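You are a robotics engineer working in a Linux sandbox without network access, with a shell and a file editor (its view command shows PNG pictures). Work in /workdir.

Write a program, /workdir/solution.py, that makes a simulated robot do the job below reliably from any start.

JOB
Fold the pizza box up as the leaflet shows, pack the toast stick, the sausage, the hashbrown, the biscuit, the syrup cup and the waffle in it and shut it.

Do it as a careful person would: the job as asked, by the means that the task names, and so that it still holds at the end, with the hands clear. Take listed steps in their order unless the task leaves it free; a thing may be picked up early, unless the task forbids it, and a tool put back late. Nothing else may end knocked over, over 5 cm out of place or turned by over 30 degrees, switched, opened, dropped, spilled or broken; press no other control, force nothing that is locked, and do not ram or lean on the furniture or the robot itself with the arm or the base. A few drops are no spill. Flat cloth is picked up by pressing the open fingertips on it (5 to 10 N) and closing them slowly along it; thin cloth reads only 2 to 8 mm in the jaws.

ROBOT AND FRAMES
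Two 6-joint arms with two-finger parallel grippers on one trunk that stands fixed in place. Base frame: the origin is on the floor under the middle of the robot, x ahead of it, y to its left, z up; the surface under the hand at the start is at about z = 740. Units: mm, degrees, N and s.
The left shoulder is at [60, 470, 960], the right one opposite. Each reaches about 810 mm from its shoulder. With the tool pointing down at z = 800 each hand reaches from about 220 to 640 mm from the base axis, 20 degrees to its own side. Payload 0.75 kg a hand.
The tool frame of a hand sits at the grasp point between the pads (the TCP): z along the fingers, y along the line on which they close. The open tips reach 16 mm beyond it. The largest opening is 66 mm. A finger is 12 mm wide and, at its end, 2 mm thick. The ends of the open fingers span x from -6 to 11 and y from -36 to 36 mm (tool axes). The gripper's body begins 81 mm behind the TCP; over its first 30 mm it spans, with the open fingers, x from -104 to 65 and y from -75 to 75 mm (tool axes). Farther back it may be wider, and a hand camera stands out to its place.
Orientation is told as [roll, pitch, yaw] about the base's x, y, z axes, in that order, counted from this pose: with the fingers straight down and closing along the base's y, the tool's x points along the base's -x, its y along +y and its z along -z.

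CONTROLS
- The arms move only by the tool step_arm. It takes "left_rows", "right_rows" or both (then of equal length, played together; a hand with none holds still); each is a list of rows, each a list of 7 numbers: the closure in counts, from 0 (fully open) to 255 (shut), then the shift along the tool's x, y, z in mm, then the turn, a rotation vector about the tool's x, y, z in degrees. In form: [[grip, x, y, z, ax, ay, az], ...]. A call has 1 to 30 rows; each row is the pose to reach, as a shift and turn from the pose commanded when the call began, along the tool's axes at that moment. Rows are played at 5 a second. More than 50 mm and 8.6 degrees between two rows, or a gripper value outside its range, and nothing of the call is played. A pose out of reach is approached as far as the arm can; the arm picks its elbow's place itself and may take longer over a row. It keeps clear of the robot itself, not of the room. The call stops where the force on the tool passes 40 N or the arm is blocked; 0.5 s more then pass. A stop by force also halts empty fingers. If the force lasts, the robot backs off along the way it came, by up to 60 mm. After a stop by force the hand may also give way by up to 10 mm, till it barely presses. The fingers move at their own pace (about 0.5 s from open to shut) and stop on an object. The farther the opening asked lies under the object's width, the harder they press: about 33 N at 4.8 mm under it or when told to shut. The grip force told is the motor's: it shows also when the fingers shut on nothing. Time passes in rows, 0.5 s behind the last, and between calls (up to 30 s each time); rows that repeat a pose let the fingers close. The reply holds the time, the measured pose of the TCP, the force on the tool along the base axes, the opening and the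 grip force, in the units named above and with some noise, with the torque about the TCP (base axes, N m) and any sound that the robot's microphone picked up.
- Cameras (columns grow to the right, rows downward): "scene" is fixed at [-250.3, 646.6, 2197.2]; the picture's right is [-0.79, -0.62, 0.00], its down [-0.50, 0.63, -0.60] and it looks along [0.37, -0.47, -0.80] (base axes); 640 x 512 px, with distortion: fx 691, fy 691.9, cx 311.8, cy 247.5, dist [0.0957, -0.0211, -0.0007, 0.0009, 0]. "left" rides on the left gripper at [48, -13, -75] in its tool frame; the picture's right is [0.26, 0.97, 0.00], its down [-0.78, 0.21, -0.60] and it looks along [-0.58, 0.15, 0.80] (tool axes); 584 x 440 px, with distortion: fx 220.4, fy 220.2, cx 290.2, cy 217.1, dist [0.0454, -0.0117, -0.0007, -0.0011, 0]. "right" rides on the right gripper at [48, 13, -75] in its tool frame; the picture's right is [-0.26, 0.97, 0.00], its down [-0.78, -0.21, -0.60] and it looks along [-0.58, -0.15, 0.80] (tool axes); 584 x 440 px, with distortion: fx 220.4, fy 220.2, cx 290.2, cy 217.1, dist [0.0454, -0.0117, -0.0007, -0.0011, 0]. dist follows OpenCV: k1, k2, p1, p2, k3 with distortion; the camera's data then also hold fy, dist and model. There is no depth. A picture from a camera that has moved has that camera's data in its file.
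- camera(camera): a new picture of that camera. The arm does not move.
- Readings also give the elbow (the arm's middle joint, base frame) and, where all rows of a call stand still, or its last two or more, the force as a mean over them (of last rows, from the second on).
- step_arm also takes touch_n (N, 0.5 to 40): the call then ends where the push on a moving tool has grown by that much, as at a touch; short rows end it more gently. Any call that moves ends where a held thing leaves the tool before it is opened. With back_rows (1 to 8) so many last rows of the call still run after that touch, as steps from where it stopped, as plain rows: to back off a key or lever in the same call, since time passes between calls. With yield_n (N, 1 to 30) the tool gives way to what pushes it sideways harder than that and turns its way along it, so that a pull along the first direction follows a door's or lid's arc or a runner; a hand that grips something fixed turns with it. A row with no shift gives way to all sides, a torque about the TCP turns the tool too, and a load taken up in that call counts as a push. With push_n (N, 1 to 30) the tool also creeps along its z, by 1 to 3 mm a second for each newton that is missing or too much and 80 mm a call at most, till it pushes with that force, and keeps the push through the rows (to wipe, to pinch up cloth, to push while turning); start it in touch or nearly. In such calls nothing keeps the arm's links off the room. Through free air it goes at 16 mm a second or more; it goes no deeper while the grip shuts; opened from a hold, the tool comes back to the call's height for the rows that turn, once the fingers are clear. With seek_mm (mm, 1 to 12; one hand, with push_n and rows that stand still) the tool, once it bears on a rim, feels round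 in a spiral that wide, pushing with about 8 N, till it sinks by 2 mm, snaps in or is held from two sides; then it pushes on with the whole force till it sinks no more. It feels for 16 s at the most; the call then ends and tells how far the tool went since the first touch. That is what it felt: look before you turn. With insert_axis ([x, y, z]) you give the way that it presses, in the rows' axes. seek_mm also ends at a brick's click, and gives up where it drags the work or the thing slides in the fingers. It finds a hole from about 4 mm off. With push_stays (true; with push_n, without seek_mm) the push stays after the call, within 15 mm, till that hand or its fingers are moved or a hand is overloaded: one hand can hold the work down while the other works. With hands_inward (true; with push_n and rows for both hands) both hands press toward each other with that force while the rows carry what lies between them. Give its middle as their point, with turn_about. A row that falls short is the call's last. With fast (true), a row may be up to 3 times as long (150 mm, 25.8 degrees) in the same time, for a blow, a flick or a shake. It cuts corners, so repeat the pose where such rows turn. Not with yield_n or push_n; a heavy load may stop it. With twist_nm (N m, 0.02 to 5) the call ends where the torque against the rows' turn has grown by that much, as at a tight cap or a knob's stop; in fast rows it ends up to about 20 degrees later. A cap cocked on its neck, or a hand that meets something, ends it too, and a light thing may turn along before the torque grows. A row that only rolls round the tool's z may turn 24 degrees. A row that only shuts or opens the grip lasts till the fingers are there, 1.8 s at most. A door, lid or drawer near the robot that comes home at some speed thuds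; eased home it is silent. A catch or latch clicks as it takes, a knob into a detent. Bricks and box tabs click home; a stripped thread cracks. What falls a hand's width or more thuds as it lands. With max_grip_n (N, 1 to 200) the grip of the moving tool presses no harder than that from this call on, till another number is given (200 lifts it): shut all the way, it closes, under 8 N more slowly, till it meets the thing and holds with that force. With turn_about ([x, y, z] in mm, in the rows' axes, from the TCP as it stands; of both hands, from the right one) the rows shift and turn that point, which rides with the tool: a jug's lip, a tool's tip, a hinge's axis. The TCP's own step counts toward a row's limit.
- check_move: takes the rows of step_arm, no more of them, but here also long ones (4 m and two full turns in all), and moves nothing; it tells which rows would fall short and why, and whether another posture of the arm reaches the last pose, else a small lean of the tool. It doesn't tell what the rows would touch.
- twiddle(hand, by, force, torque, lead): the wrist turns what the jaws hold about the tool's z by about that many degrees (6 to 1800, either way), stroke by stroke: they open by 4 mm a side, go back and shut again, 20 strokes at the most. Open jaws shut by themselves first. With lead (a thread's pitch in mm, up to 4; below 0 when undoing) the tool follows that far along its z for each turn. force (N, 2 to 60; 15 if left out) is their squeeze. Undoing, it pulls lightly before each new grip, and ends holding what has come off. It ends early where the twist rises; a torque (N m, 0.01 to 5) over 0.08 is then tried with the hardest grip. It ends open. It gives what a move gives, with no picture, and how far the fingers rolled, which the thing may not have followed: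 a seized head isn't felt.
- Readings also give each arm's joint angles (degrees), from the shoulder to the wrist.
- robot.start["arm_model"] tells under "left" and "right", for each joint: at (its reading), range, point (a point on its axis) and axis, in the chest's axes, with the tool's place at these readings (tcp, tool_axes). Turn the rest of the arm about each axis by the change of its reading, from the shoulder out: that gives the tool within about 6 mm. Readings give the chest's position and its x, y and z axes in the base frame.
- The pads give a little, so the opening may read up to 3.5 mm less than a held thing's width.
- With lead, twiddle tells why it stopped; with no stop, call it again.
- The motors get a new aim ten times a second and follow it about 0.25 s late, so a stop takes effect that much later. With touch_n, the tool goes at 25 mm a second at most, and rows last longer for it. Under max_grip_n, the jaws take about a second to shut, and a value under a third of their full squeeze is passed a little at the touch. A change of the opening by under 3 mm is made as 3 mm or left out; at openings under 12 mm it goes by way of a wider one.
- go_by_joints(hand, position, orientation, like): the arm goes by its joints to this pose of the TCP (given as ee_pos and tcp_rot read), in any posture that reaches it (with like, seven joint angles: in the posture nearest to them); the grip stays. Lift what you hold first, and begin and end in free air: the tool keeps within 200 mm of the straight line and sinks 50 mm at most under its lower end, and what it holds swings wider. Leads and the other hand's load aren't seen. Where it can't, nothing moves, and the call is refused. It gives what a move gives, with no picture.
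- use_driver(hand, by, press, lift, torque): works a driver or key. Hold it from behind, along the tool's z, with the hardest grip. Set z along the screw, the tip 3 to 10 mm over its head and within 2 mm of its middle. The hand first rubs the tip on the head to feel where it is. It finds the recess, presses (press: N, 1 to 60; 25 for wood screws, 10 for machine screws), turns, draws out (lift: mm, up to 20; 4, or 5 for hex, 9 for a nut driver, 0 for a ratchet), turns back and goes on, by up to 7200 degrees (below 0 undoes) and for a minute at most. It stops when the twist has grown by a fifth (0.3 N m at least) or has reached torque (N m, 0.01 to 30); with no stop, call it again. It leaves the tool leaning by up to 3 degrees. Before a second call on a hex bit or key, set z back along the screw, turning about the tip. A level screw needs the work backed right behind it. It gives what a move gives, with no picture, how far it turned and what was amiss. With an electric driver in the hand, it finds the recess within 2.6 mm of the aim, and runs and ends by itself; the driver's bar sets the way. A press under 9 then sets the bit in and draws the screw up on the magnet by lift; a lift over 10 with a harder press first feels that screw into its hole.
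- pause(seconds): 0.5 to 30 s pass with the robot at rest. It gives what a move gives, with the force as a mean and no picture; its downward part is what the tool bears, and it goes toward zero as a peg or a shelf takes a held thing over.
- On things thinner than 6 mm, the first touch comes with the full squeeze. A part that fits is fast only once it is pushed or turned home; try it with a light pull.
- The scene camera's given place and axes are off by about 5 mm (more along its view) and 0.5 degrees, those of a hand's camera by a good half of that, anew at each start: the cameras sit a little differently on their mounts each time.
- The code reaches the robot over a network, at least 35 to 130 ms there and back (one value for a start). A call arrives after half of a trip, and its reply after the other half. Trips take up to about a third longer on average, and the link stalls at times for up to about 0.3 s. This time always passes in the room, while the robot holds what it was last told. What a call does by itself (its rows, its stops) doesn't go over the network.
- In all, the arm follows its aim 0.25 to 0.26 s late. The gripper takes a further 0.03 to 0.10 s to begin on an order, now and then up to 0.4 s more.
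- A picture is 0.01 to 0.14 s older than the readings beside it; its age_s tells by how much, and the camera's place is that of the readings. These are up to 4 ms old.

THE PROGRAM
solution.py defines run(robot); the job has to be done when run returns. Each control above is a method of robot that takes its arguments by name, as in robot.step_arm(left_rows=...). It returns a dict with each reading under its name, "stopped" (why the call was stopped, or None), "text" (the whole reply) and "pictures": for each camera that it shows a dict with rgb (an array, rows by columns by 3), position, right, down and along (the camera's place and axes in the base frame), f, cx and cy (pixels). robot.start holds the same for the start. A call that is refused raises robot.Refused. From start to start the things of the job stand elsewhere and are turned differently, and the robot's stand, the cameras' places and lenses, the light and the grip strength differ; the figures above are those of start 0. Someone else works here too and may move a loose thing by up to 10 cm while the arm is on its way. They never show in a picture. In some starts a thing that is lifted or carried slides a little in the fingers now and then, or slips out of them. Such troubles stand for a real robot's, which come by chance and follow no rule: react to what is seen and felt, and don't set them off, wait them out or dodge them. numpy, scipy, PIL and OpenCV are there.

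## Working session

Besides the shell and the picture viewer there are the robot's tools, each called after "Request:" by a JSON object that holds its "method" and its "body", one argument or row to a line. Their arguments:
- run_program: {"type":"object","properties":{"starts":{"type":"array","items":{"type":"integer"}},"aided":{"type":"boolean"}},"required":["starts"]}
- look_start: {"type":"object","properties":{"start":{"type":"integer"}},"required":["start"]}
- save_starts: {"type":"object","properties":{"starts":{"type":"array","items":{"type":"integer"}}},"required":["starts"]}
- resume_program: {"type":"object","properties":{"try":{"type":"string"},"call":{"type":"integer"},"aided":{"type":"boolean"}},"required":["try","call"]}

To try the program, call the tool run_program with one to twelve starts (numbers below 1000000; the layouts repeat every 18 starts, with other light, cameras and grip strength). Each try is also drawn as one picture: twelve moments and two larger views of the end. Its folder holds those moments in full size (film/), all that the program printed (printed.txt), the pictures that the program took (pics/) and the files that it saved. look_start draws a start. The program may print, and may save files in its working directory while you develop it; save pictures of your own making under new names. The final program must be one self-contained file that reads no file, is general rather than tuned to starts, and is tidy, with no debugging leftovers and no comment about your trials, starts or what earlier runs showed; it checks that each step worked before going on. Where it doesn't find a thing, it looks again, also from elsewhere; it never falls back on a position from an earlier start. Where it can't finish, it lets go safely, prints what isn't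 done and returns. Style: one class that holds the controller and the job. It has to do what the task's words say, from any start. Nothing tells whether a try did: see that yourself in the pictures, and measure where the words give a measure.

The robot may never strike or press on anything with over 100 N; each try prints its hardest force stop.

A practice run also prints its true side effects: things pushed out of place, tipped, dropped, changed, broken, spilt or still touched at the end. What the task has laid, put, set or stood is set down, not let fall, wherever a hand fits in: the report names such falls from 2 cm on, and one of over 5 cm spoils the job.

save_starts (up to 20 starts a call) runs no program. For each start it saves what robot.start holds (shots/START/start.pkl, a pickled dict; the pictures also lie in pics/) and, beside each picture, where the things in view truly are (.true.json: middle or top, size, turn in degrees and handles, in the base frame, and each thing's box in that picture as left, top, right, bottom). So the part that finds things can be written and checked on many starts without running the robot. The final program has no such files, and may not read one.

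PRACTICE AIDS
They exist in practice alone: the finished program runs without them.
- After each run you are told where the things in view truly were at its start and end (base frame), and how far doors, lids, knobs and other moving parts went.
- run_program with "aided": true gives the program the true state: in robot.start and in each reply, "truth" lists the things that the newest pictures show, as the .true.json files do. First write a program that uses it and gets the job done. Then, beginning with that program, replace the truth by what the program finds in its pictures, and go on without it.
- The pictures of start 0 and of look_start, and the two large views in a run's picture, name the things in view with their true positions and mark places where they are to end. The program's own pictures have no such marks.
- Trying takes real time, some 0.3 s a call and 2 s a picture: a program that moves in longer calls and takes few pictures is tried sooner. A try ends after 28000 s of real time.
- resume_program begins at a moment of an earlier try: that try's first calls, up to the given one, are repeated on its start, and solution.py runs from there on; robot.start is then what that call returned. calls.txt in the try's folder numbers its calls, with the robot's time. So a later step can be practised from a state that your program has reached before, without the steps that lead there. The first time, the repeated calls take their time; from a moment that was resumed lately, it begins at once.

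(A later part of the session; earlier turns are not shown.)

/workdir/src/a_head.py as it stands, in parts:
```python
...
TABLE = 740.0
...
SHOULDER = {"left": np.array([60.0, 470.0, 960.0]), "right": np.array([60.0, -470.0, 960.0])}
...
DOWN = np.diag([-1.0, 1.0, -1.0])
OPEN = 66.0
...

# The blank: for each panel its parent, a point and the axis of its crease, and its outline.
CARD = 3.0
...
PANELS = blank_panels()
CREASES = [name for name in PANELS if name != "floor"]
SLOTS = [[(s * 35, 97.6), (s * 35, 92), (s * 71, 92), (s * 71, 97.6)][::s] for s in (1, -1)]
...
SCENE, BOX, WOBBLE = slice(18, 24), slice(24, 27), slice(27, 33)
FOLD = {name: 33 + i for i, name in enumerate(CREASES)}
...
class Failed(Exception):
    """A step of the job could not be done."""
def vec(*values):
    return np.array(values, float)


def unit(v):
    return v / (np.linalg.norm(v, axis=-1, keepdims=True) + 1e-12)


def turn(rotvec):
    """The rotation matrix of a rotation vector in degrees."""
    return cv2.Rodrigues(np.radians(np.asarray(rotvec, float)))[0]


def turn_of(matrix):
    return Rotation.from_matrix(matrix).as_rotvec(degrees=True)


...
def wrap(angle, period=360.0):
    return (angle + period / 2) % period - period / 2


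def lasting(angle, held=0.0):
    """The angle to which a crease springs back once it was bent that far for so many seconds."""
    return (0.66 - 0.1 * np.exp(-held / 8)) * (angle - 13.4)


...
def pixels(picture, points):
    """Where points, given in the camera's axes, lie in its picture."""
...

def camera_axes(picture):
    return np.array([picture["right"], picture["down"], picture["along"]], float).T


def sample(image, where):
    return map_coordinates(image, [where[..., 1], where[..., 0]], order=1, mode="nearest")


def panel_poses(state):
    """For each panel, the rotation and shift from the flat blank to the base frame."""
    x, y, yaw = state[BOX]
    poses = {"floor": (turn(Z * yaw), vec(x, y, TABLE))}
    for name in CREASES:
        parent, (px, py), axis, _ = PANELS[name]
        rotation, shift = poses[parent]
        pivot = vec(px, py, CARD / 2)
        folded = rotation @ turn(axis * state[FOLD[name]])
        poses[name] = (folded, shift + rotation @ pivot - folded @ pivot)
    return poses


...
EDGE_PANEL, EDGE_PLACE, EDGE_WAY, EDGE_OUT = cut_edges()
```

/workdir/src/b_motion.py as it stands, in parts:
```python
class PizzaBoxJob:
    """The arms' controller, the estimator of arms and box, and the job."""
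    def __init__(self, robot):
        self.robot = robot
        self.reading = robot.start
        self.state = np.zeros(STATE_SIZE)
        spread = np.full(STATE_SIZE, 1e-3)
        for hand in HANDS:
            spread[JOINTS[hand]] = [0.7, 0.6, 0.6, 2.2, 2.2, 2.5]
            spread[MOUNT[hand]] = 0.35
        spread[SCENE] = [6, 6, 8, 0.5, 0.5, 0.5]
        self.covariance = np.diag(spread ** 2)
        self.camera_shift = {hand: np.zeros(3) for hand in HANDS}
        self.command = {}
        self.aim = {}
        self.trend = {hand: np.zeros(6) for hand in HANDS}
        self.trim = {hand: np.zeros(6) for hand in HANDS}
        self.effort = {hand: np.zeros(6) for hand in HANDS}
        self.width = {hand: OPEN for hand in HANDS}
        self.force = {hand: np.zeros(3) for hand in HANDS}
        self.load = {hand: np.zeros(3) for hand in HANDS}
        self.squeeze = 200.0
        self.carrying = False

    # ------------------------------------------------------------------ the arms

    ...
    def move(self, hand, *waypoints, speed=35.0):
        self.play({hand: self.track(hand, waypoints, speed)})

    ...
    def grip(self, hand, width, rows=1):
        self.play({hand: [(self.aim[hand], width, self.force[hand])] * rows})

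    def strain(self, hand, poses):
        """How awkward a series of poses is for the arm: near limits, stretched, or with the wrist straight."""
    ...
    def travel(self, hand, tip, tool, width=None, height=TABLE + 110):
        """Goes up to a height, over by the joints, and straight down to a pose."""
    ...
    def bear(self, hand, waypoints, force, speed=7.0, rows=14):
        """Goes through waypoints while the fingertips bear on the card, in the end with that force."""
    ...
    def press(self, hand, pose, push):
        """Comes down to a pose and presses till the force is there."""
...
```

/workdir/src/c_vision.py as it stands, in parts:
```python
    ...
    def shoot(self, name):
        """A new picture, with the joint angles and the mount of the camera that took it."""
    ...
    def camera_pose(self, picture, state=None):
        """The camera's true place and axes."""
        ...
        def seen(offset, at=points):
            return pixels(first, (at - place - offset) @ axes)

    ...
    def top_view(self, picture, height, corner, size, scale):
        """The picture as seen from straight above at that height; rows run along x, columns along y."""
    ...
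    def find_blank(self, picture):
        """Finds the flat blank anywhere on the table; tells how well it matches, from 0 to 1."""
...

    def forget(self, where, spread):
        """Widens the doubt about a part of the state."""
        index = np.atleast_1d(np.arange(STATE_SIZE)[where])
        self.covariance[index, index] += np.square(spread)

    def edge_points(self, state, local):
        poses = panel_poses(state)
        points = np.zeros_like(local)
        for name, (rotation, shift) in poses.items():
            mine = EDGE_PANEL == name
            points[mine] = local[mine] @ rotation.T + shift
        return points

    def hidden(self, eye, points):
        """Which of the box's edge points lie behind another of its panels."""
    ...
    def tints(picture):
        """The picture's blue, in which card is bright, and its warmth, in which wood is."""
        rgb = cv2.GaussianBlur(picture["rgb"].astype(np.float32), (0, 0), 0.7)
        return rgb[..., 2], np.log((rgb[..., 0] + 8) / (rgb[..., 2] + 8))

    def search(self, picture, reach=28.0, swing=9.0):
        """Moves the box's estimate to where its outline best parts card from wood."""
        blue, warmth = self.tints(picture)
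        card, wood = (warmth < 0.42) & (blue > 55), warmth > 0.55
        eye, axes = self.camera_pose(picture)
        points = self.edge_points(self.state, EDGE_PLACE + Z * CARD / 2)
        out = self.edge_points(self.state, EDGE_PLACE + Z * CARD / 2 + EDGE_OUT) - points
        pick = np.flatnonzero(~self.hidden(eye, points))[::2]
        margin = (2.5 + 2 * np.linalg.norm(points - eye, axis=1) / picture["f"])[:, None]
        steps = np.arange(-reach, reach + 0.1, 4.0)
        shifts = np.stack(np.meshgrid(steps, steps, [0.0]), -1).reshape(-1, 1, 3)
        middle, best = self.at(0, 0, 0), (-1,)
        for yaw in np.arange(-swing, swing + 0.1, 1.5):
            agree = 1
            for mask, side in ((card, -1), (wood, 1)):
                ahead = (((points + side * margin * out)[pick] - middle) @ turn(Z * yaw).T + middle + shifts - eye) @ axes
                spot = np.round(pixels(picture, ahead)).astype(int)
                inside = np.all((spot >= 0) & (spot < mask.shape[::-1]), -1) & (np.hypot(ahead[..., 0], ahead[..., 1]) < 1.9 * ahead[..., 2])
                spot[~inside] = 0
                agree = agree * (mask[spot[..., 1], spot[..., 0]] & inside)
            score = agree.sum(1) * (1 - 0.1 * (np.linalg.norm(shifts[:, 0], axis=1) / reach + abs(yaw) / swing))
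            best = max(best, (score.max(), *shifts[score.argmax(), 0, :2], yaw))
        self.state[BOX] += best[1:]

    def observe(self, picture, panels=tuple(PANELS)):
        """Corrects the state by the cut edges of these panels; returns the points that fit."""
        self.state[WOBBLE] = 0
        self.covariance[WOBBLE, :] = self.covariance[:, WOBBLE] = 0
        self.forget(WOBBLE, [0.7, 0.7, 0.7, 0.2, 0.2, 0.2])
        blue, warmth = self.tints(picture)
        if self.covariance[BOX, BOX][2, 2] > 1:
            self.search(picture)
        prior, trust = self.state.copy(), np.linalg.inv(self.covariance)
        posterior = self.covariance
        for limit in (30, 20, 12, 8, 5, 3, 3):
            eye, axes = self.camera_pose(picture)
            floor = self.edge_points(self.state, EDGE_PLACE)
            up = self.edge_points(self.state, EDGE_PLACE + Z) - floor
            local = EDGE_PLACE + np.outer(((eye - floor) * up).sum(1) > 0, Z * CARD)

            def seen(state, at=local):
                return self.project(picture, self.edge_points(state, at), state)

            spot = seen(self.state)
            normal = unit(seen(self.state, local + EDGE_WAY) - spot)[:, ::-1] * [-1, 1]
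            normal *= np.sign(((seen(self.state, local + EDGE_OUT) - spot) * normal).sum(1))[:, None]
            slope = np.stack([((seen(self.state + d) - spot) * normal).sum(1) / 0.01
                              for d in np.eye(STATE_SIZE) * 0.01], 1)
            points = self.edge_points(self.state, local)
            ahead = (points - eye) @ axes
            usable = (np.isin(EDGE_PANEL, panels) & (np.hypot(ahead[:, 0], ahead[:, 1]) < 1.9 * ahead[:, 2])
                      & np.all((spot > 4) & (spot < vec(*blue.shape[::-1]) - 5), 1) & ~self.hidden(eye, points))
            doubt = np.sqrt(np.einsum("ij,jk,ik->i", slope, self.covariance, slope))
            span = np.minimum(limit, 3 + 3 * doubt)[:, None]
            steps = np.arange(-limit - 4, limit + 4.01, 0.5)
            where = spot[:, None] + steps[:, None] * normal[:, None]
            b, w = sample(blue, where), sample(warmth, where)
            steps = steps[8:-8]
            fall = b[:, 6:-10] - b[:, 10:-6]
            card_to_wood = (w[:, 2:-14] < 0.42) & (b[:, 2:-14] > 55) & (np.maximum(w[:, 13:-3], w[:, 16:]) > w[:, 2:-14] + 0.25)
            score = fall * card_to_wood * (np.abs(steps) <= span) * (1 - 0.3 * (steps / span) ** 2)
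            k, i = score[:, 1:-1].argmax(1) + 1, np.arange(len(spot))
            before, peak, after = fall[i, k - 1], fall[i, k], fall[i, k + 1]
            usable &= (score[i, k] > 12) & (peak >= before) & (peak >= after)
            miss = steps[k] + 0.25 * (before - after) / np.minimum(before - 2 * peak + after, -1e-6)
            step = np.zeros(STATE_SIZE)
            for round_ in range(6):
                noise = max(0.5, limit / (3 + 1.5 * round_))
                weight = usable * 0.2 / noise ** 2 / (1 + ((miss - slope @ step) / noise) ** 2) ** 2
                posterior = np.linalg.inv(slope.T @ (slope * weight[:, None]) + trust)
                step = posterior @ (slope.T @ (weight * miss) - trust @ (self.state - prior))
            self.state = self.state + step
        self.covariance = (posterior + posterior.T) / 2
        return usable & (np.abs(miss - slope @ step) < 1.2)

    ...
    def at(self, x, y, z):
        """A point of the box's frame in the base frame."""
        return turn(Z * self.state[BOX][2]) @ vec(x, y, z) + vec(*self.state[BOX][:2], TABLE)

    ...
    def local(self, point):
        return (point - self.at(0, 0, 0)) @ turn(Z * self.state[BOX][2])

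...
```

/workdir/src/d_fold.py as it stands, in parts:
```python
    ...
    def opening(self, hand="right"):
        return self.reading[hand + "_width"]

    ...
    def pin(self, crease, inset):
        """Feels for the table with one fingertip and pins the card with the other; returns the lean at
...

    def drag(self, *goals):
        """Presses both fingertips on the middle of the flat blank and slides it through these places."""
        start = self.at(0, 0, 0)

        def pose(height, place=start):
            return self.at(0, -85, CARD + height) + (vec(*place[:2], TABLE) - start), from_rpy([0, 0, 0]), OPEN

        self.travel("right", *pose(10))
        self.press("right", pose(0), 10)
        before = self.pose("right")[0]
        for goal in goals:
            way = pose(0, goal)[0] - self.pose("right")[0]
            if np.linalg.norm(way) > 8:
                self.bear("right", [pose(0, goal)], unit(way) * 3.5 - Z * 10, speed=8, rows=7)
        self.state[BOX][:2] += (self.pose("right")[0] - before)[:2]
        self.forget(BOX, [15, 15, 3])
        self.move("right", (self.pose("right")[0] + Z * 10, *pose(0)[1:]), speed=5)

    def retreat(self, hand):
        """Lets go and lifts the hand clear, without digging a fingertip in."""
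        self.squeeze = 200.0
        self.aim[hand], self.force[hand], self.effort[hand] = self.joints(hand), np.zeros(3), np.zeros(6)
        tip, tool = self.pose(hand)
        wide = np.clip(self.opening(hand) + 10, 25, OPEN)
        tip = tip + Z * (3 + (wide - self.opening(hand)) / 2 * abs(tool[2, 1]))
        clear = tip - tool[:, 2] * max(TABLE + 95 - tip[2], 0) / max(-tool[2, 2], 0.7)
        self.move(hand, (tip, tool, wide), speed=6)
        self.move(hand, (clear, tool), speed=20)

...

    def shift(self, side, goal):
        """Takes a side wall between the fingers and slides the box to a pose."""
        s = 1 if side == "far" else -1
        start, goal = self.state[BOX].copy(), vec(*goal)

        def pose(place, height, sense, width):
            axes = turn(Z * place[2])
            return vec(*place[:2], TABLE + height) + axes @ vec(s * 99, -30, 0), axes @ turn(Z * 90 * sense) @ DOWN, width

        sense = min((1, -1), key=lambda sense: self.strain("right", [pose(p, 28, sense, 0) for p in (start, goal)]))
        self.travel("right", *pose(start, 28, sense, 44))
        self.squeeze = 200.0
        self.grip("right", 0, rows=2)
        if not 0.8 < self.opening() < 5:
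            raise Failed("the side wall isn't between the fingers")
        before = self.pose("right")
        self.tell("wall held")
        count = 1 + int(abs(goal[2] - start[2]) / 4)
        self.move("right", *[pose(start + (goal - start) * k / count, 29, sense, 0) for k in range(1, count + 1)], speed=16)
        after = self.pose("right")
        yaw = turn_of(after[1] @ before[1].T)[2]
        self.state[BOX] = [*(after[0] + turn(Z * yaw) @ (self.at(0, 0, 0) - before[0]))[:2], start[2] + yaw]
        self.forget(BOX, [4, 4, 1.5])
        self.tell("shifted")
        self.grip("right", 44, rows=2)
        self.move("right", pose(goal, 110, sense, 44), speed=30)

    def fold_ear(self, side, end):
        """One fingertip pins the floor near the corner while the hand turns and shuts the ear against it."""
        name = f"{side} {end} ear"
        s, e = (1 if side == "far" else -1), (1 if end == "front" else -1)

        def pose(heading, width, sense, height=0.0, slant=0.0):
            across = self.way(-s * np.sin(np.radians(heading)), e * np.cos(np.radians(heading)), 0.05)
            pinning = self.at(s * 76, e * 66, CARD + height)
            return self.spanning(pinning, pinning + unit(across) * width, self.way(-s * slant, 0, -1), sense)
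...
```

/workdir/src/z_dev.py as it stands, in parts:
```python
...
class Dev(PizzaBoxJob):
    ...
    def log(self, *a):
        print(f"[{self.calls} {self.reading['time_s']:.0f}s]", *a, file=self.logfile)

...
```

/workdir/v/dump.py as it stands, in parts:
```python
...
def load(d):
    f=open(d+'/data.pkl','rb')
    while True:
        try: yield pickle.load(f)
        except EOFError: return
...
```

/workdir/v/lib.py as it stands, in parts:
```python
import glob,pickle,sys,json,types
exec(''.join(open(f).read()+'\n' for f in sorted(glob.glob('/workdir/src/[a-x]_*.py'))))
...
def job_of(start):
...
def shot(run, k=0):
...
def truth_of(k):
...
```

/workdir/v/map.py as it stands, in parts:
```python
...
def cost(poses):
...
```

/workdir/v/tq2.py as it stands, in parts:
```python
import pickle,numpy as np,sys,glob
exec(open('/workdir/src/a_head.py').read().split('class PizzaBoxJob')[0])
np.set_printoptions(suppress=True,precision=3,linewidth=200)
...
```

View /workdir/v/a.png

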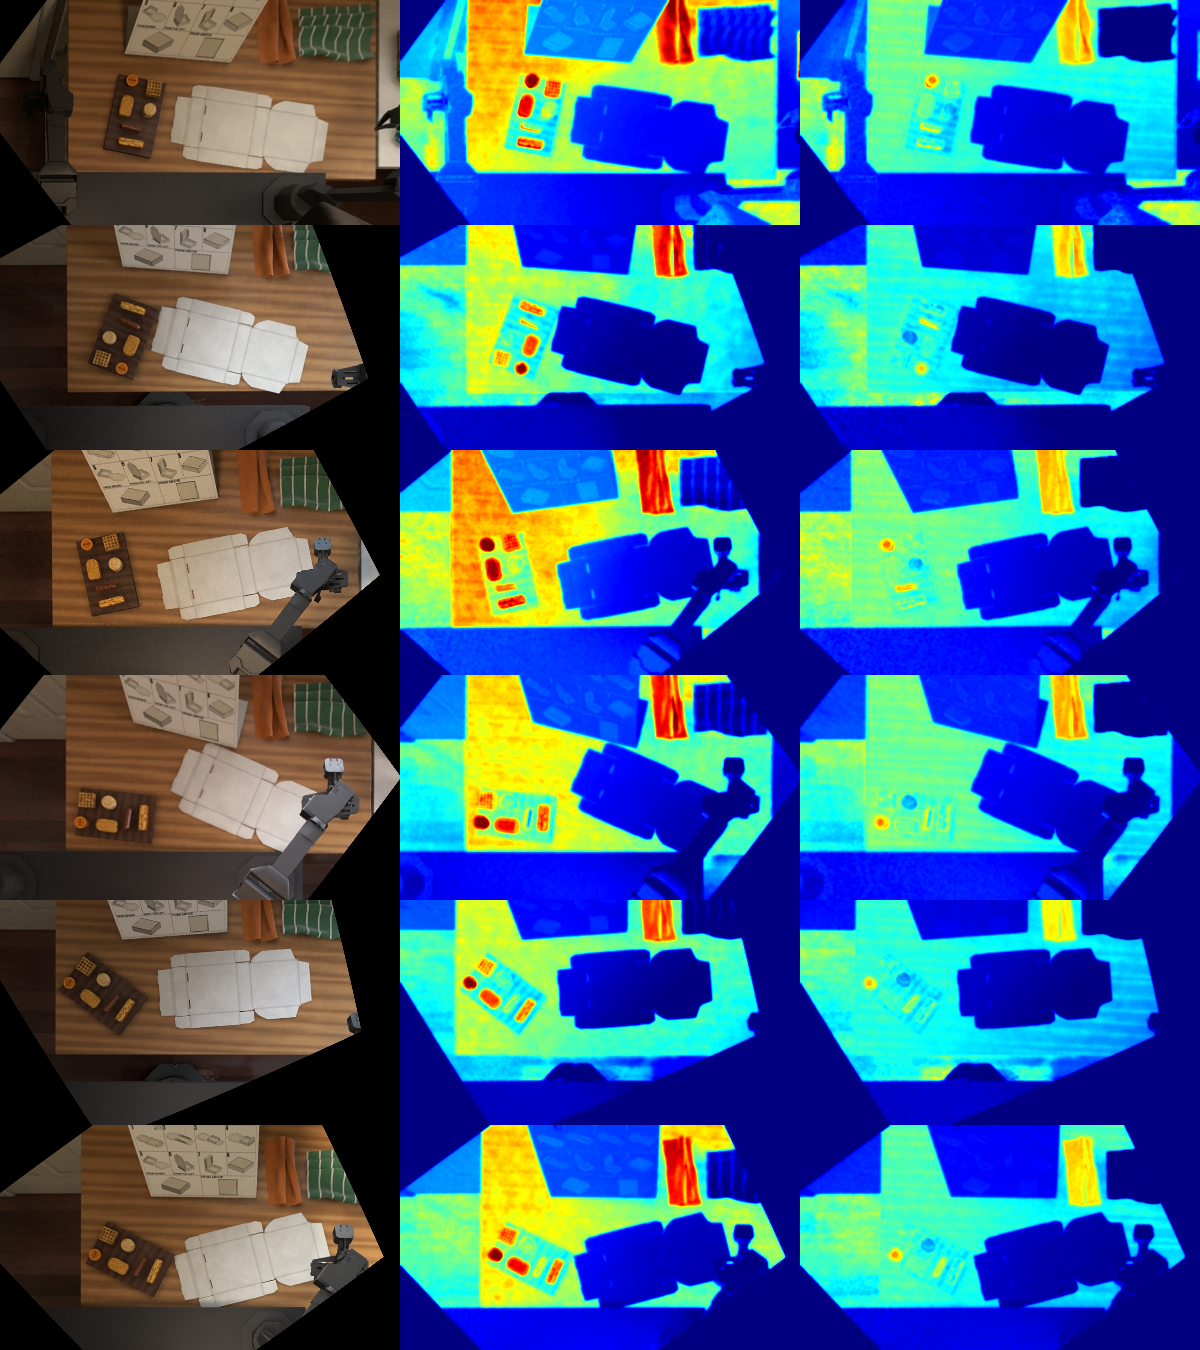

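```bash
cd /workdir && cat > v/t9.py <<'E'
exec(open('/workdir/v/lib.py').read())
EDGE=[210,178,230,190,282,194,178,190,166,186,166,274,278,298,274,170,170,278]
for k in range(18):
    s=pickle.load(open(f'/workdir/shots/{k}/start.pkl','rb')); t=truth_of(k)
    print(k,np.round(s['pictures']['scene']['position']),round(s['pictures']['scene']['f']),'edge',EDGE[k],'box',t['pizza box']['centre'][:2],wrap(t['pizza box']['yaw']-180),'board',t['serving board']['centre'][:2],t['serving board']['yaw'],np.round(s['left_ee_pos']),np.round(s['right_ee_pos']))
E
python3 v/t9.py
```

```text
0 [-250.  647. 2197.] 691 edge 210 box [385.0, -298.0] -8.0 board [425.0, 69.0] -102.0 [ 336.  108. 1013.] [ 370. -194. 1027.]
1 [ 157. -230. 1847.] 483 edge 178 box [410.0, -128.0] -27.0 board [377.0, 302.0] 3.0 [384. 434. 997.] [286.  18. 944.]
2 [ 257. -183. 1873.] 525 edge 230 box [432.0, -237.0] -14.0 board [451.0, 101.0] 69.0 [ 357.  218. 1009.] [340. -91. 973.]
3 [  42. -312. 2211.] 691 edge 190 box [350.0, -251.0] 13.0 board [377.0, 187.0] -39.0 [ 350.  226. 1042.] [ 276.  -82. 1054.]
4 [  84. -247. 1835.] 484 edge 282 box [517.0, -284.0] -18.0 board [491.0, 166.0] 170.0 [ 369.  195. 1008.] [ 390. -144.  967.]Traceback (most recent call last):
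  File "/workdir/v/t9.py", line 5, in <module>
    print(k,np.round(s['pictures']['scene']['position']),round(s['pictures']['scene']['f']),'edge',EDGE[k],'box',t['pizza box']['centre'][:2],wrap(t['pizza box']['yaw']-180),'board',t['serving board']['centre'][:2],t['serving board']['yaw'],np.round(s['left_ee_pos']),np.round(s['right_ee_pos']))
                                                                                                                                                                                      ~^^^^^^^^^^^^^^^^^
KeyError: 'serving board'
```

```bash
cd /workdir && cat > v/t9.py <<'E'
exec(open('/workdir/v/lib.py').read())
EDGE=[210,178,230,190,282,194,178,190,166,186,166,274,278,298,274,170,170,278]
for k in range(5,18):
    s=pickle.load(open(f'/workdir/shots/{k}/start.pkl','rb')); t={}
    for f in glob.glob(f'/workdir/shots/{k}/pics/*.true.json'):
        d=json.load(open(f)); t.update({a['name']:a for a in (d if isinstance(d,list) else d['things'])})
    print(k,np.round(s['pictures']['scene']['position']),round(s['pictures']['scene']['f']),'edge',EDGE[k],'box',t['pizza box']['centre'][:2],wrap(t['pizza box']['yaw']-180),'board',t['serving board']['centre'][:2],t['serving board']['yaw'])
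E
python3 v/t9.py
```

```text
Traceback (most recent call last):
  File "/workdir/v/t9.py", line 7, in <module>
    print(k,np.round(s['pictures']['scene']['position']),round(s['pictures']['scene']['f']),'edge',EDGE[k],'box',t['pizza box']['centre'][:2],wrap(t['pizza box']['yaw']-180),'board',t['serving board']['centre'][:2],t['serving board']['yaw'])
                                                                                                                                                                                      ~^^^^^^^^^^^^^^^^^
KeyError: 'serving board'
```

```bash
cd /workdir && sed -i "s/,'board',t\['serving board'\]\['centre'\]\[:2\],t\['serving board'\]\['yaw'\]/,'board',t.get('serving board',{}).get('centre'),t.get('serving board',{}).get('yaw')/" v/t9.py && python3 v/t9.py
```

```text
5 [  84. -136. 2148.] 691 edge 194 box [422.0, -227.0] 8.0 board None None
6 [ 105. -457. 2138.] 691 edge 178 box [407.0, -210.0] 2.0 board [381.0, 177.0, 746.0] -165.0
7 [ -19. -483. 2138.] 691 edge 190 box [388.0, -264.0] 11.0 board [398.0, 154.0, 746.0] -78.0
8 [ 151. -386. 1873.] 567 edge 166 box [347.0, -325.0] 14.0 board [371.0, 76.0, 746.0] -26.0
9 [  80. -464. 1841.] 459 edge 186 box [427.0, -320.0] -23.0 board None None
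10 [ 122. -284. 1851.] 507 edge 166 box [387.0, -380.0] -25.0 board [411.0, 119.0, 746.0] -105.0
11 [ 229. -489. 1820.] 423 edge 274 box [486.0, -276.0] -14.0 board [472.0, 141.0, 746.0] -178.0
12 [ 274. -265. 1876.] 571 edge 278 box [543.0, -251.0] 5.0 board [522.0, 183.0, 746.0] -37.0
13 [ 176. -316. 1861.] 484 edge 298 box [503.0, -320.0] -25.0 board [512.0, 125.0, 746.0] 17.0
14 [ 249. -200. 1840.] 570 edge 274 box [505.0, -281.0] -23.0 board [503.0, 142.0, 746.0] -39.0
15 [ 108. -666. 2118.] 588 edge 170 box [427.0, -373.0] -28.0 board [406.0, 15.0, 746.0] 65.0
16 [ 162. -229. 1834.] 456 edge 170 box [391.0, -163.0] -34.0 board [406.0, 218.0, 746.0] 24.0
17 [ 413. -515. 1821.] 405 edge 278 box [490.0, -241.0] -12.0 board [513.0, 238.0, 746.0] -78.0
```

```bash
cd /workdir && cp -r src src_old3 && python3 - <<'E'
import re
p='src/a_head.py'; s=open(p).read()
s=s.replace('''# The blank: for each''','''PARKED = {"left": np.array([290.0, 470.0, 1000.0]), "right": np.array([190.0, -700.0, 1060.0])}
BEAM = 200.0  # no part of a hand may come nearer to the robot's frame than this x

# The map of the table.
MAP_CORNER, MAP_SIZE, MAP_STEP = np.array([0.0, -1100.0]), (1000, 1800), 5.0

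# The blank: for each''')
s=s.replace('''def lasting(''','''def excess(value):
    return np.maximum(value, 0)


def lasting(''')
s=s.replace('''def panel_poses(state):''','''def depth_map(mask):
    """How far inside a mask of the table each place lies; below zero outside it."""
    inner, outer = (cv2.distanceTransform(np.uint8(m), cv2.DIST_L2, 5) for m in (mask, ~mask))
    return (inner - outer) * MAP_STEP


def on_map(image, places):
    return sample(image, ((places[..., :2] - MAP_CORNER) / MAP_STEP)[..., ::-1])


def family(name):
    """A panel and all that hang on it."""
    return [name] + [other for child in CREASES if PANELS[child][0] == name for other in family(child)]


def panel_poses(state):''')
s=s.replace('''        self.carrying = False
''','''        self.carrying = False
        self.room = self.support = None
''')
open(p,'w').write(s)

p='src/c_vision.py'; s=open(p).read()
a=s.index('    def search(self'); b=s.index('    def observe(self')
s=s[:a]+'''    def search(self, picture, panels, step):
        """Moves the box's estimate, by some steps of that many mm, to where its outline best parts card from wood."""
        blue, warmth = self.tints(picture)
        card, wood = (warmth < 0.42) & (blue > 55), warmth > 0.55
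        eye, axes = self.camera_pose(picture)
        points = self.edge_points(self.state, EDGE_PLACE + Z * CARD / 2)
        out = self.edge_points(self.state, EDGE_PLACE + Z * CARD / 2 + EDGE_OUT) - points
        pick = np.flatnonzero(~self.hidden(eye, points) & np.isin(EDGE_PANEL, panels))[::2]
        margin = (0.7 * step + 2 * np.linalg.norm(points - eye, axis=1) / picture["f"])[:, None]
        steps = np.arange(-10, 11)
        shifts = np.stack(np.meshgrid(steps, steps, [0]), -1).reshape(-1, 1, 3)
        middle, best = self.at(0, 0, 0), (-1,)
        for yaw in np.arange(-8, 9) * 0.35 * step:
            agree = 1
            for mask, side in ((card, -1), (wood, 1)):
                moved = ((points + side * margin * out)[pick] - middle) @ turn(Z * yaw).T + middle + shifts * step
                ahead = (moved - eye) @ axes
                spot = np.round(pixels(picture, ahead)).astype(int)
                inside = np.all((spot >= 0) & (spot < mask.shape[::-1]), -1) & in_view(ahead)
                spot[~inside] = 0
                agree = agree * (mask[spot[..., 1], spot[..., 0]] & inside)
            score = agree.sum(1) * (1 - 0.012 * np.linalg.norm(shifts[:, 0], axis=1) - 0.04 * abs(yaw) / step)
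            best = max(best, (score.max(), *shifts[score.argmax(), 0, :2] * step, yaw))
        self.state[BOX] += best[1:]

'''+s[b:]
s=s.replace('''returns the points that fit."""''','''returns those of
        their points that fit, and those that lie in view."""''')
s=s.replace('''        if self.covariance[BOX, BOX][2, 2] > 1:
            self.search(picture)
''','''        for step, doubt in ((11.0, 10), (3.5, 1)):
            if self.covariance[BOX, BOX][2, 2] > doubt ** 2:
                self.search(picture, panels, step)
''')
s=s.replace('''            usable = (np.isin(EDGE_PANEL, panels) & (np.hypot(ahead[:, 0], ahead[:, 1]) < 1.9 * ahead[:, 2])
                      & np.all((spot > 4) & (spot < vec(*blue.shape[::-1]) - 5), 1) & ~self.hidden(eye, points))''',
'''            visible = (np.isin(EDGE_PANEL, panels) & in_view(ahead) & ~self.hidden(eye, points)
                       & np.all((spot > 4) & (spot < vec(*blue.shape[::-1]) - 5), 1))''')
s=s.replace("usable &= (score[i, k] > 12)","usable = visible & (score[i, k] > 12)")
s=s.replace("return usable & (np.abs(miss - slope @ step) < 1.2)","return usable & (np.abs(miss - slope @ step) < 1.2), visible")
s=s.replace('''    def forget(self''','''    def map_table(self, pictures):
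        """Maps how far each place lies from the table's rim and from the things that stand on it."""
        views = [self.top_view(picture, TABLE, MAP_CORNER, MAP_SIZE, MAP_STEP) for picture in pictures]
        blank = np.zeros(views[0].shape[:2], np.uint8)
        for *_, outline in PANELS.values():
            corners = np.array([self.at(x, y, 0)[:2] for x, y in outline])
            cv2.fillPoly(blank, [np.int32((corners - MAP_CORNER)[:, ::-1] / MAP_STEP + 0.5)], 1)
        around = cv2.dilate(blank, np.ones((21, 21))) > blank
        table = cv2.dilate(blank, np.ones((3, 3)))
        for view in views:
            red, green, blue = cv2.split(cv2.GaussianBlur(view.astype(np.float32), (0, 0), 0.7) + 8)
            hue, warm = np.log(red / green), np.log(red / blue) > 0.42
            table |= (warm & (red > 0.6 * np.median(red[around & warm]))
                      & (np.abs(hue - np.median(hue[around & warm])) < 0.17))
        table = cv2.morphologyEx(table, cv2.MORPH_CLOSE, np.ones((3, 3)))
        parts = cv2.connectedComponents(cv2.morphologyEx(table, cv2.MORPH_OPEN, np.ones((7, 7))))[1]
        table = parts == np.median(parts[blank > 0])
        free = table | ~cv2.erode(np.uint8(views[0].any(-1)), np.ones((5, 5))).astype(bool)
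        free[:int(np.median(table[:, blank.any(0)].argmax(0))) + 6] = True
        self.room, self.support = depth_map(free), depth_map(table)

    def forget(self''')
open(p,'w').write(s)
s=open('src/a_head.py').read()
s=s.replace('''def camera_axes(''','''def in_view(points):
    return np.hypot(points[..., 0], points[..., 1]) < 1.9 * points[..., 2]


def camera_axes(''')
open('src/a_head.py','w').write(s)
E
cat > src/c_wplace.py <<'E'
    # ------------------------------------------------------------------ finding the box and moving it

    def look(self, camera="right", doubtful=()):
        """Corrects the estimate by a picture, leaving some panels out; tells which edge points fit."""
        before = self.state.copy(), self.covariance.copy()
        fit, visible = self.observe(self.shoot(camera), [name for name in PANELS if name not in doubtful])
        self.seen(camera, fit, visible)
        if fit.sum() < max(25, 0.3 * visible.sum()):
            self.state, self.covariance = before
            raise Failed("the box isn't where it was")
        return fit

    def park(self, hand):
        self.travel(hand, PARKED[hand], DOWN, OPEN)

    def relocate(self, doubtful=()):
        """Finds the box anew: from above, then over a wider range, then with the scene camera."""
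        for camera, spread in (("right", [12, 12, 4]), ("right", [60, 60, 14]), ("scene", [60, 60, 14])):
            if camera == "scene":
                self.park("right")
            else:
                self.travel("right", self.at(0, -150, 170) + self.inward(self.at(0, -150, 0)),
                            self.tool(-Z, -X), OPEN)
            self.forget(BOX, spread)
            try:
                return self.look(camera, doubtful)
            except Failed:
                continue
        raise Failed("the box can't be found")

    @staticmethod
    def inward(place):
        """The shift that brings a place within the easy reach of the right hand."""
        radial = (place - SHOULDER["right"]) * [1, 1, 0]
        return X * excess(BEAM + 110 - place[0]) - unit(radial) * excess(np.linalg.norm(radial) - 500)

    def best_place(self, costs):
        """Among poses of the box, the one at which one of these ways of doing a step costs least.

        A cost is a function of `spot`, which tells where a point of the box lies in each pose.
        Returns the pose, the side wall by which to move the box there, and the best way's index.
        """
        walls = [side for side in SIDES if self.state[FOLD[side]] > 55]
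        steps = np.arange(-20, 21) * 12.0
        moves = np.stack(np.meshgrid(steps, steps, np.arange(-8, 9) * 5.0 if walls else [0.0]), -1).reshape(-1, 3)
        moving = moves.any(1)

        def spot(x, y, share=1.0):
            poses = self.state[BOX] + moves * share
            cos, sin = np.cos(np.radians(poses[:, 2])), np.sin(np.radians(poses[:, 2]))
            return poses[:, :2] + np.stack([cos * x - sin * y, sin * x + cos * y], -1)

        front = max(self.local(self.edge_points(self.state, EDGE_PLACE))[:, 1].max(), 104) + 2
        rim = np.concatenate([np.linspace(a, b, 8) for s in (1, -1) for a, b in (
            ((0, front), (s * 95, front)), ((s * 95, front), (s * 150, min(front - 45, 150))),
            ((s * 150, min(front - 45, 150)), (s * 150, -100)), ((s * 150, -100), (s * 136, -325)),
            ((s * 136, -325), (s * 40, -395)))])
        room, midway = (np.min([on_map(self.room, spot(*point, share)) for point in rim], 0) for share in (1, 0.5))
        now = min(room[~moving][0], 15)
        total = (3 * excess(np.where(moving, 15, -5) - room) + 3 * excess(now - 5 - midway)
                 + 3 * excess(60 - np.minimum(*(on_map(self.support, spot(0, y)) for y in (0, -160))))
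                 + excess(110 - np.min([spot(*point)[:, 0] for point in rim[::4]], 0))
                 + 12 * moving + 0.04 * np.linalg.norm(moves * [1, 1, 3], axis=1))
        handles = np.array([self.upright_cost(spot(SIDES[side] * 99, -30), 90) + self.upright_cost(
            spot(SIDES[side] * 99, -30, 0), 90) for side in walls] or [0 * total])
        ways = np.array([cost(spot) for cost in costs])
        total += handles.min(0) * moving + ways.min(0)
        best = total.argmin()
        self.log("place", moves[best], round(total[best]), round(ways[:, best].min()), "now", round(total[~moving][0]), "room", round(room[best]))
        return self.state[BOX] + moves[best], walls and walls[handles[:, best].argmin()], ways[:, best].argmin()

    @staticmethod
    def upright_cost(places, span):
        """The cost of working at these places with the right hand upright, when it is that wide."""
        reach = np.linalg.norm(places - SHOULDER["right"][:2], axis=-1)
        return 2 * (excess(BEAM + span - places[:, 0]) + excess(reach - 555) + excess(250 - reach))

    def crease_cost(self, name, along, spot):
        """The cost of raising a panel there. The arm is stiffest across its own plane, and a push
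        within that plane changes the force on the pin."""
        _, point, axis, _ = PANELS[name]
        origin, axis, out = point + np.abs(axis[:2]) * along, axis[:2], np.cross(Z, axis)[:2]
        radial = spot(*origin) - SHOULDER["right"][:2]
        reach = np.linalg.norm(radial, axis=1)
        cosine = np.clip((radial * (spot(*origin + out) - spot(*origin))).sum(1) / reach, -1, 1)
        angle = np.degrees(np.arccos(cosine))
        margin = np.minimum(
            np.interp(angle, [0, 15, 30, 45, 105, 120, 135, 180], [450, 490, 525, 535, 500, 450, 410, 395]) - reach,
            reach - np.interp(angle, [0, 30, 60, 120, 180], [320, 260, 220, 230, 300]))
        nearest = np.min([spot(*origin + out * a + axis * b)[:, 0] for a, b in (
            (105, 30), (105, -30), (25, 110), (25, -110), (-150, 60), (-150, -60))], 0)
        return (22000 * np.abs(cosine) / reach + 2 * excess(20 - margin) + 2 * excess(BEAM + 5 - nearest)
                + 3 * excess(20 - on_map(self.support, spot(*origin + out * 60))))

    def make_room(self, *costs):
        """Slides the box to where one of these ways of doing a step is easiest; tells which."""
        for count in range(4):
            goal, wall, way = self.best_place(costs)
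            if count == 3 or np.array_equal(goal, self.state[BOX]):
                return way
            if wall:
                self.shift(wall, goal)
            else:
                self.drag(goal)
            self.relocate()

    def drag(self, goal):
        """Presses both fingertips on the middle of the flat blank and slides it to a place."""
        way = vec(*(goal - self.state[BOX])[:2], 0)
        start, tool = self.at(0, -85, CARD), self.tool(-Z, Y)
        self.travel("right", start + Z * 10, tool, OPEN)
        self.press("right", (start, tool, OPEN), 10)
        before = self.pose("right")[0]
        self.bear("right", [(start + way * 1.15, tool, OPEN)], unit(way) * 3.5 - Z * 10, speed=8, rows=7)
        self.state[BOX][:2] += 0.87 * (self.pose("right")[0] - before)[:2]
        self.move("right", (self.pose("right")[0] + Z * 10, tool), speed=5)

    def shift(self, side, goal):
        """Takes a side wall between the fingers and slides the box to a pose."""
        start = self.state[BOX].copy()

        def pose(place, height, sense, width):
            axes = turn(Z * place[2])
            return (vec(*place[:2], TABLE + height) + axes @ vec(SIDES[side] * 99, -30, 0),
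                    axes @ turn(Z * 90 * sense) @ DOWN, width)

        sense = min((1, -1), key=lambda sense: self.strain("right", [pose(p, 28, sense, 0) for p in (start, goal)]))
        self.travel("right", *pose(start, 28, sense, 50))
        self.squeeze = 200.0
        self.grip("right", 0, rows=2)
        if not 0.8 < self.opening() < 5:
            raise Failed("the side wall isn't between the fingers")
        before = self.pose("right")
        count = 1 + int(abs(goal[2] - start[2]) / 4)
        self.move("right", *[pose(start + (goal - start) * k / count, 29, sense, 0) for k in range(1, count + 1)],
                  speed=16)
        after = self.pose("right")
        yaw = turn_of(after[1] @ before[1].T)[2]
        self.state[BOX] = [*(after[0] + turn(Z * yaw) @ (self.at(0, 0, 0) - before[0]))[:2], start[2] + yaw]
        self.grip("right", 50, rows=2)
E
sed -i 's/^CREASES = \[name/SIDES = {"near": -1, "far": 1}\nCREASES = [name/' src/a_head.py
python3 - <<'E'
p='/workdir/src/d_fold.py'; s=open(p).read()
a=s.index('    def drag(self'); b=s.index('    def retreat(self'); s=s[:a]+s[b:]
a=s.index('    def shift(self'); b=s.index('    def fold_ear(self'); s=s[:a]+s[b:]
open(p,'w').write(s)
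E
cat > v/occ.py <<'E'
exec(open('/workdir/v/lib.py').read())
from functools import partial
PizzaBoxJob.log=lambda self,*a: print('   ',*a)
ims=[]
for run in ('041_start0','041_start2','041_start7','041_start9','039_start12','038_start8'):
    j,p,t=shot(run); k=run.split('start')[1]
    p0=dict(pickle.load(open(f'/workdir/shots/{k}/start.pkl','rb'))['pictures']['scene'],name='scene')
    j.find_blank(p); j.observe(p); j.map_table([p,p0])
    v=j.top_view(p,TABLE,MAP_CORNER,MAP_SIZE,MAP_STEP/2).copy()
    for m,c in ((j.room,(255,0,0)),(j.support,(0,255,0))):
        for cc in cv2.findContours(np.uint8(m>0),cv2.RETR_LIST,cv2.CHAIN_APPROX_NONE)[0]: cv2.polylines(v,[cc*2],True,c,1)
    print(run,j.state[BOX])
    for n,(name,al) in enumerate((('near',(-60,0,65)),('far',(-60,0,65)),('inner',(0,)),('near wing',(-225,-265,-305)),('far wing',(-225,-265,-305)),('flap',(0,)))):
        g,w,i=j.best_place([partial(j.crease_cost,name,a) for a in al]); j.state[BOX]=g; j.state[FOLD[name]]=80
        if name=='inner': j.state[FOLD['front']]=j.state[FOLD['top']]=90; j.state[FOLD['near front ear']]=j.state[FOLD['far front ear']]=90
        print('     ->',name,g,w,al[i])
        q=np.array([j.at(x,y,0)[:2] for x,y in ((97,100),(97,-390),(-97,-390),(-97,100))])
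        cv2.polylines(v,[np.int32((q-MAP_CORNER)[:,::-1]/MAP_STEP*2)],True,[(0,255,255),(0,0,255),(255,0,255),(255,255,0),(0,0,0),(255,128,0)][n],1)
    ims.append(v[::-1,::-1,::-1][40:])
cv2.imwrite('/workdir/v/a.png',np.vstack([np.hstack(ims[k:k+2]) for k in range(0,6,2)]))
E
time python3 v/occ.py
```

```text
041_start0 [ 381.75 -292.36   -8.83]
    place [24. 24.  0.] 46 32 now 69 room 26
     -> near [ 405.75 -268.36   -8.83] [] 65
    place [0. 0. 0.] 39 39 now 39 room 26
     -> far [ 405.75 -268.36   -8.83] near 0
    place [ -24. -216.   30.] 29 8 now 50 room 16
     -> inner [ 381.75 -484.36   21.17] near 0
    place [-96. -48.  30.] 18 0 now 27 room 21
     -> near wing [ 285.75 -532.36   51.17] far -265
    place [0. 0. 0.] 18 18 now 18 room 21
     -> far wing [ 285.75 -532.36   51.17] far -225
    place [144. 240. -40.] 49 25 now 265 room 17
     -> flap [ 429.75 -292.36   11.17] far 0
041_start2 [ 437.91 -224.96  -13.7 ]
    place [0. 0. 0.] 31 31 now 31 room 6
     -> near [ 437.91 -224.96  -13.7 ] [] 0
    place [ 24. -24. -40.] 32 15 now 38 room 18
     -> far [ 461.91 -248.96  -53.7 ] near 0
    place [  36. -240.   40.] 45 22 now 384 room 31
     -> inner [ 497.91 -488.96  -13.7 ] near 0
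    place [ 48. 240. -40.] 27 4 now 51 room 18
     -> near wing [ 545.91 -248.96  -53.7 ] near -225
    place [-12.  12. -20.] 15 0 now 34 room 43
     -> far wing [ 533.91 -236.96  -73.7 ] near -225
    place [   0. -132.   40.] 19 0 now 854 room 20
     -> flap [ 533.91 -368.96  -33.7 ] near 0
041_start7 [ 383.85 -256.64   11.16]
    place [48. 24.  0.] 61 46 now 113 room 18
     -> near [ 431.85 -232.64   11.16] [] 65
    place [-12.  48. -40.] 41 24 now 152 room 26
     -> far [ 419.85 -184.64  -28.84] near 0
    place [  12. -240.   40.] 41 19 now 308 room 15
     -> inner [ 431.85 -424.64   11.16] near 0
    place [-156.  -84.   40.] 22 1 now 43 room 17
     -> near wing [ 275.85 -508.64   51.16] far -265
    place [0. 0. 0.] 17 17 now 17 room 17
     -> far wing [ 275.85 -508.64   51.16] far -265
    place [156. 240. -40.] 47 23 now 217 room 24
     -> flap [ 431.85 -268.64   11.16] far 0
041_start9 [ 432.6  -312.92  -23.52]
    place [0. 0. 0.] 25 25 now 25 room 5
     -> near [ 432.6  -312.92  -23.52] [] 65
    place [0. 0. 0.] 36 36 now 36 room 5
     -> far [ 432.6  -312.92  -23.52] near 0
    place [ -24. -168.   40.] 30 10 now 89 room 16
     -> inner [ 408.6  -480.92   16.48] near 0
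    place [-120.  -48.   35.] 19 0 now 31 room 27
     -> near wing [ 288.6  -528.92   51.48] far -265
    place [-36. -96.  20.] 17 1 now 18 room 15
     -> far wing [ 252.6  -624.92   71.48] far -225
    place [ 84. 240. -40.] 60 36 now 323 room 46
     -> flap [ 336.6  -384.92   31.48] far 0
039_start12 [ 543.78 -241.47    4.18]
    place [-84.  12.   0.] 63 48 now 135 room 29
     -> near [ 459.78 -229.47    4.18] [] 0
    place [-24.  12. -40.] 40 23 now 162 room 15
     -> far [ 435.78 -217.47  -35.82] near 0
    place [  96. -240.   40.] 36 13 now 309 room 50
     -> inner [ 531.78 -457.47    4.18] near 0
    place [-180.  -72.   40.] 28 7 now 174 room 71
     -> near wing [ 351.78 -529.47   44.18] near -225
    place [-12.  48.  -5.] 40 26 now 84 room 99
     -> far wing [ 339.78 -481.47   39.18] far -225
    place [132. 240. -40.] 38 14 now 301 room 121
     -> flap [ 471.78 -241.47   -0.82] far 0
038_start8 [ 338.62 -314.93   13.97]
    place [  24. -240.    0.] 133 111 now 325 room 18
     -> near [ 362.62 -554.93   13.97] [] -60
    place [0. 0. 0.] 44 44 now 44 room 18
     -> far [ 362.62 -554.93   13.97] near -60
    place [0. 0. 0.] 2 2 now 2 room 18
     -> inner [ 362.62 -554.93   13.97] far 0
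    place [-96.  48.  25.] 23 5 now 126 room 28
     -> near wing [ 266.62 -506.93   38.97] far -305
    place [0. 0. 0.] 22 22 now 22 room 28
     -> far wing [ 266.62 -506.93   38.97] far -265
    place [156. 240. -40.] 45 20 now 146 room 21
     -> flap [ 422.62 -266.93   -1.03] far 0
real	0m15.873s
user	0m17.017s
sys	0m0.266s
```

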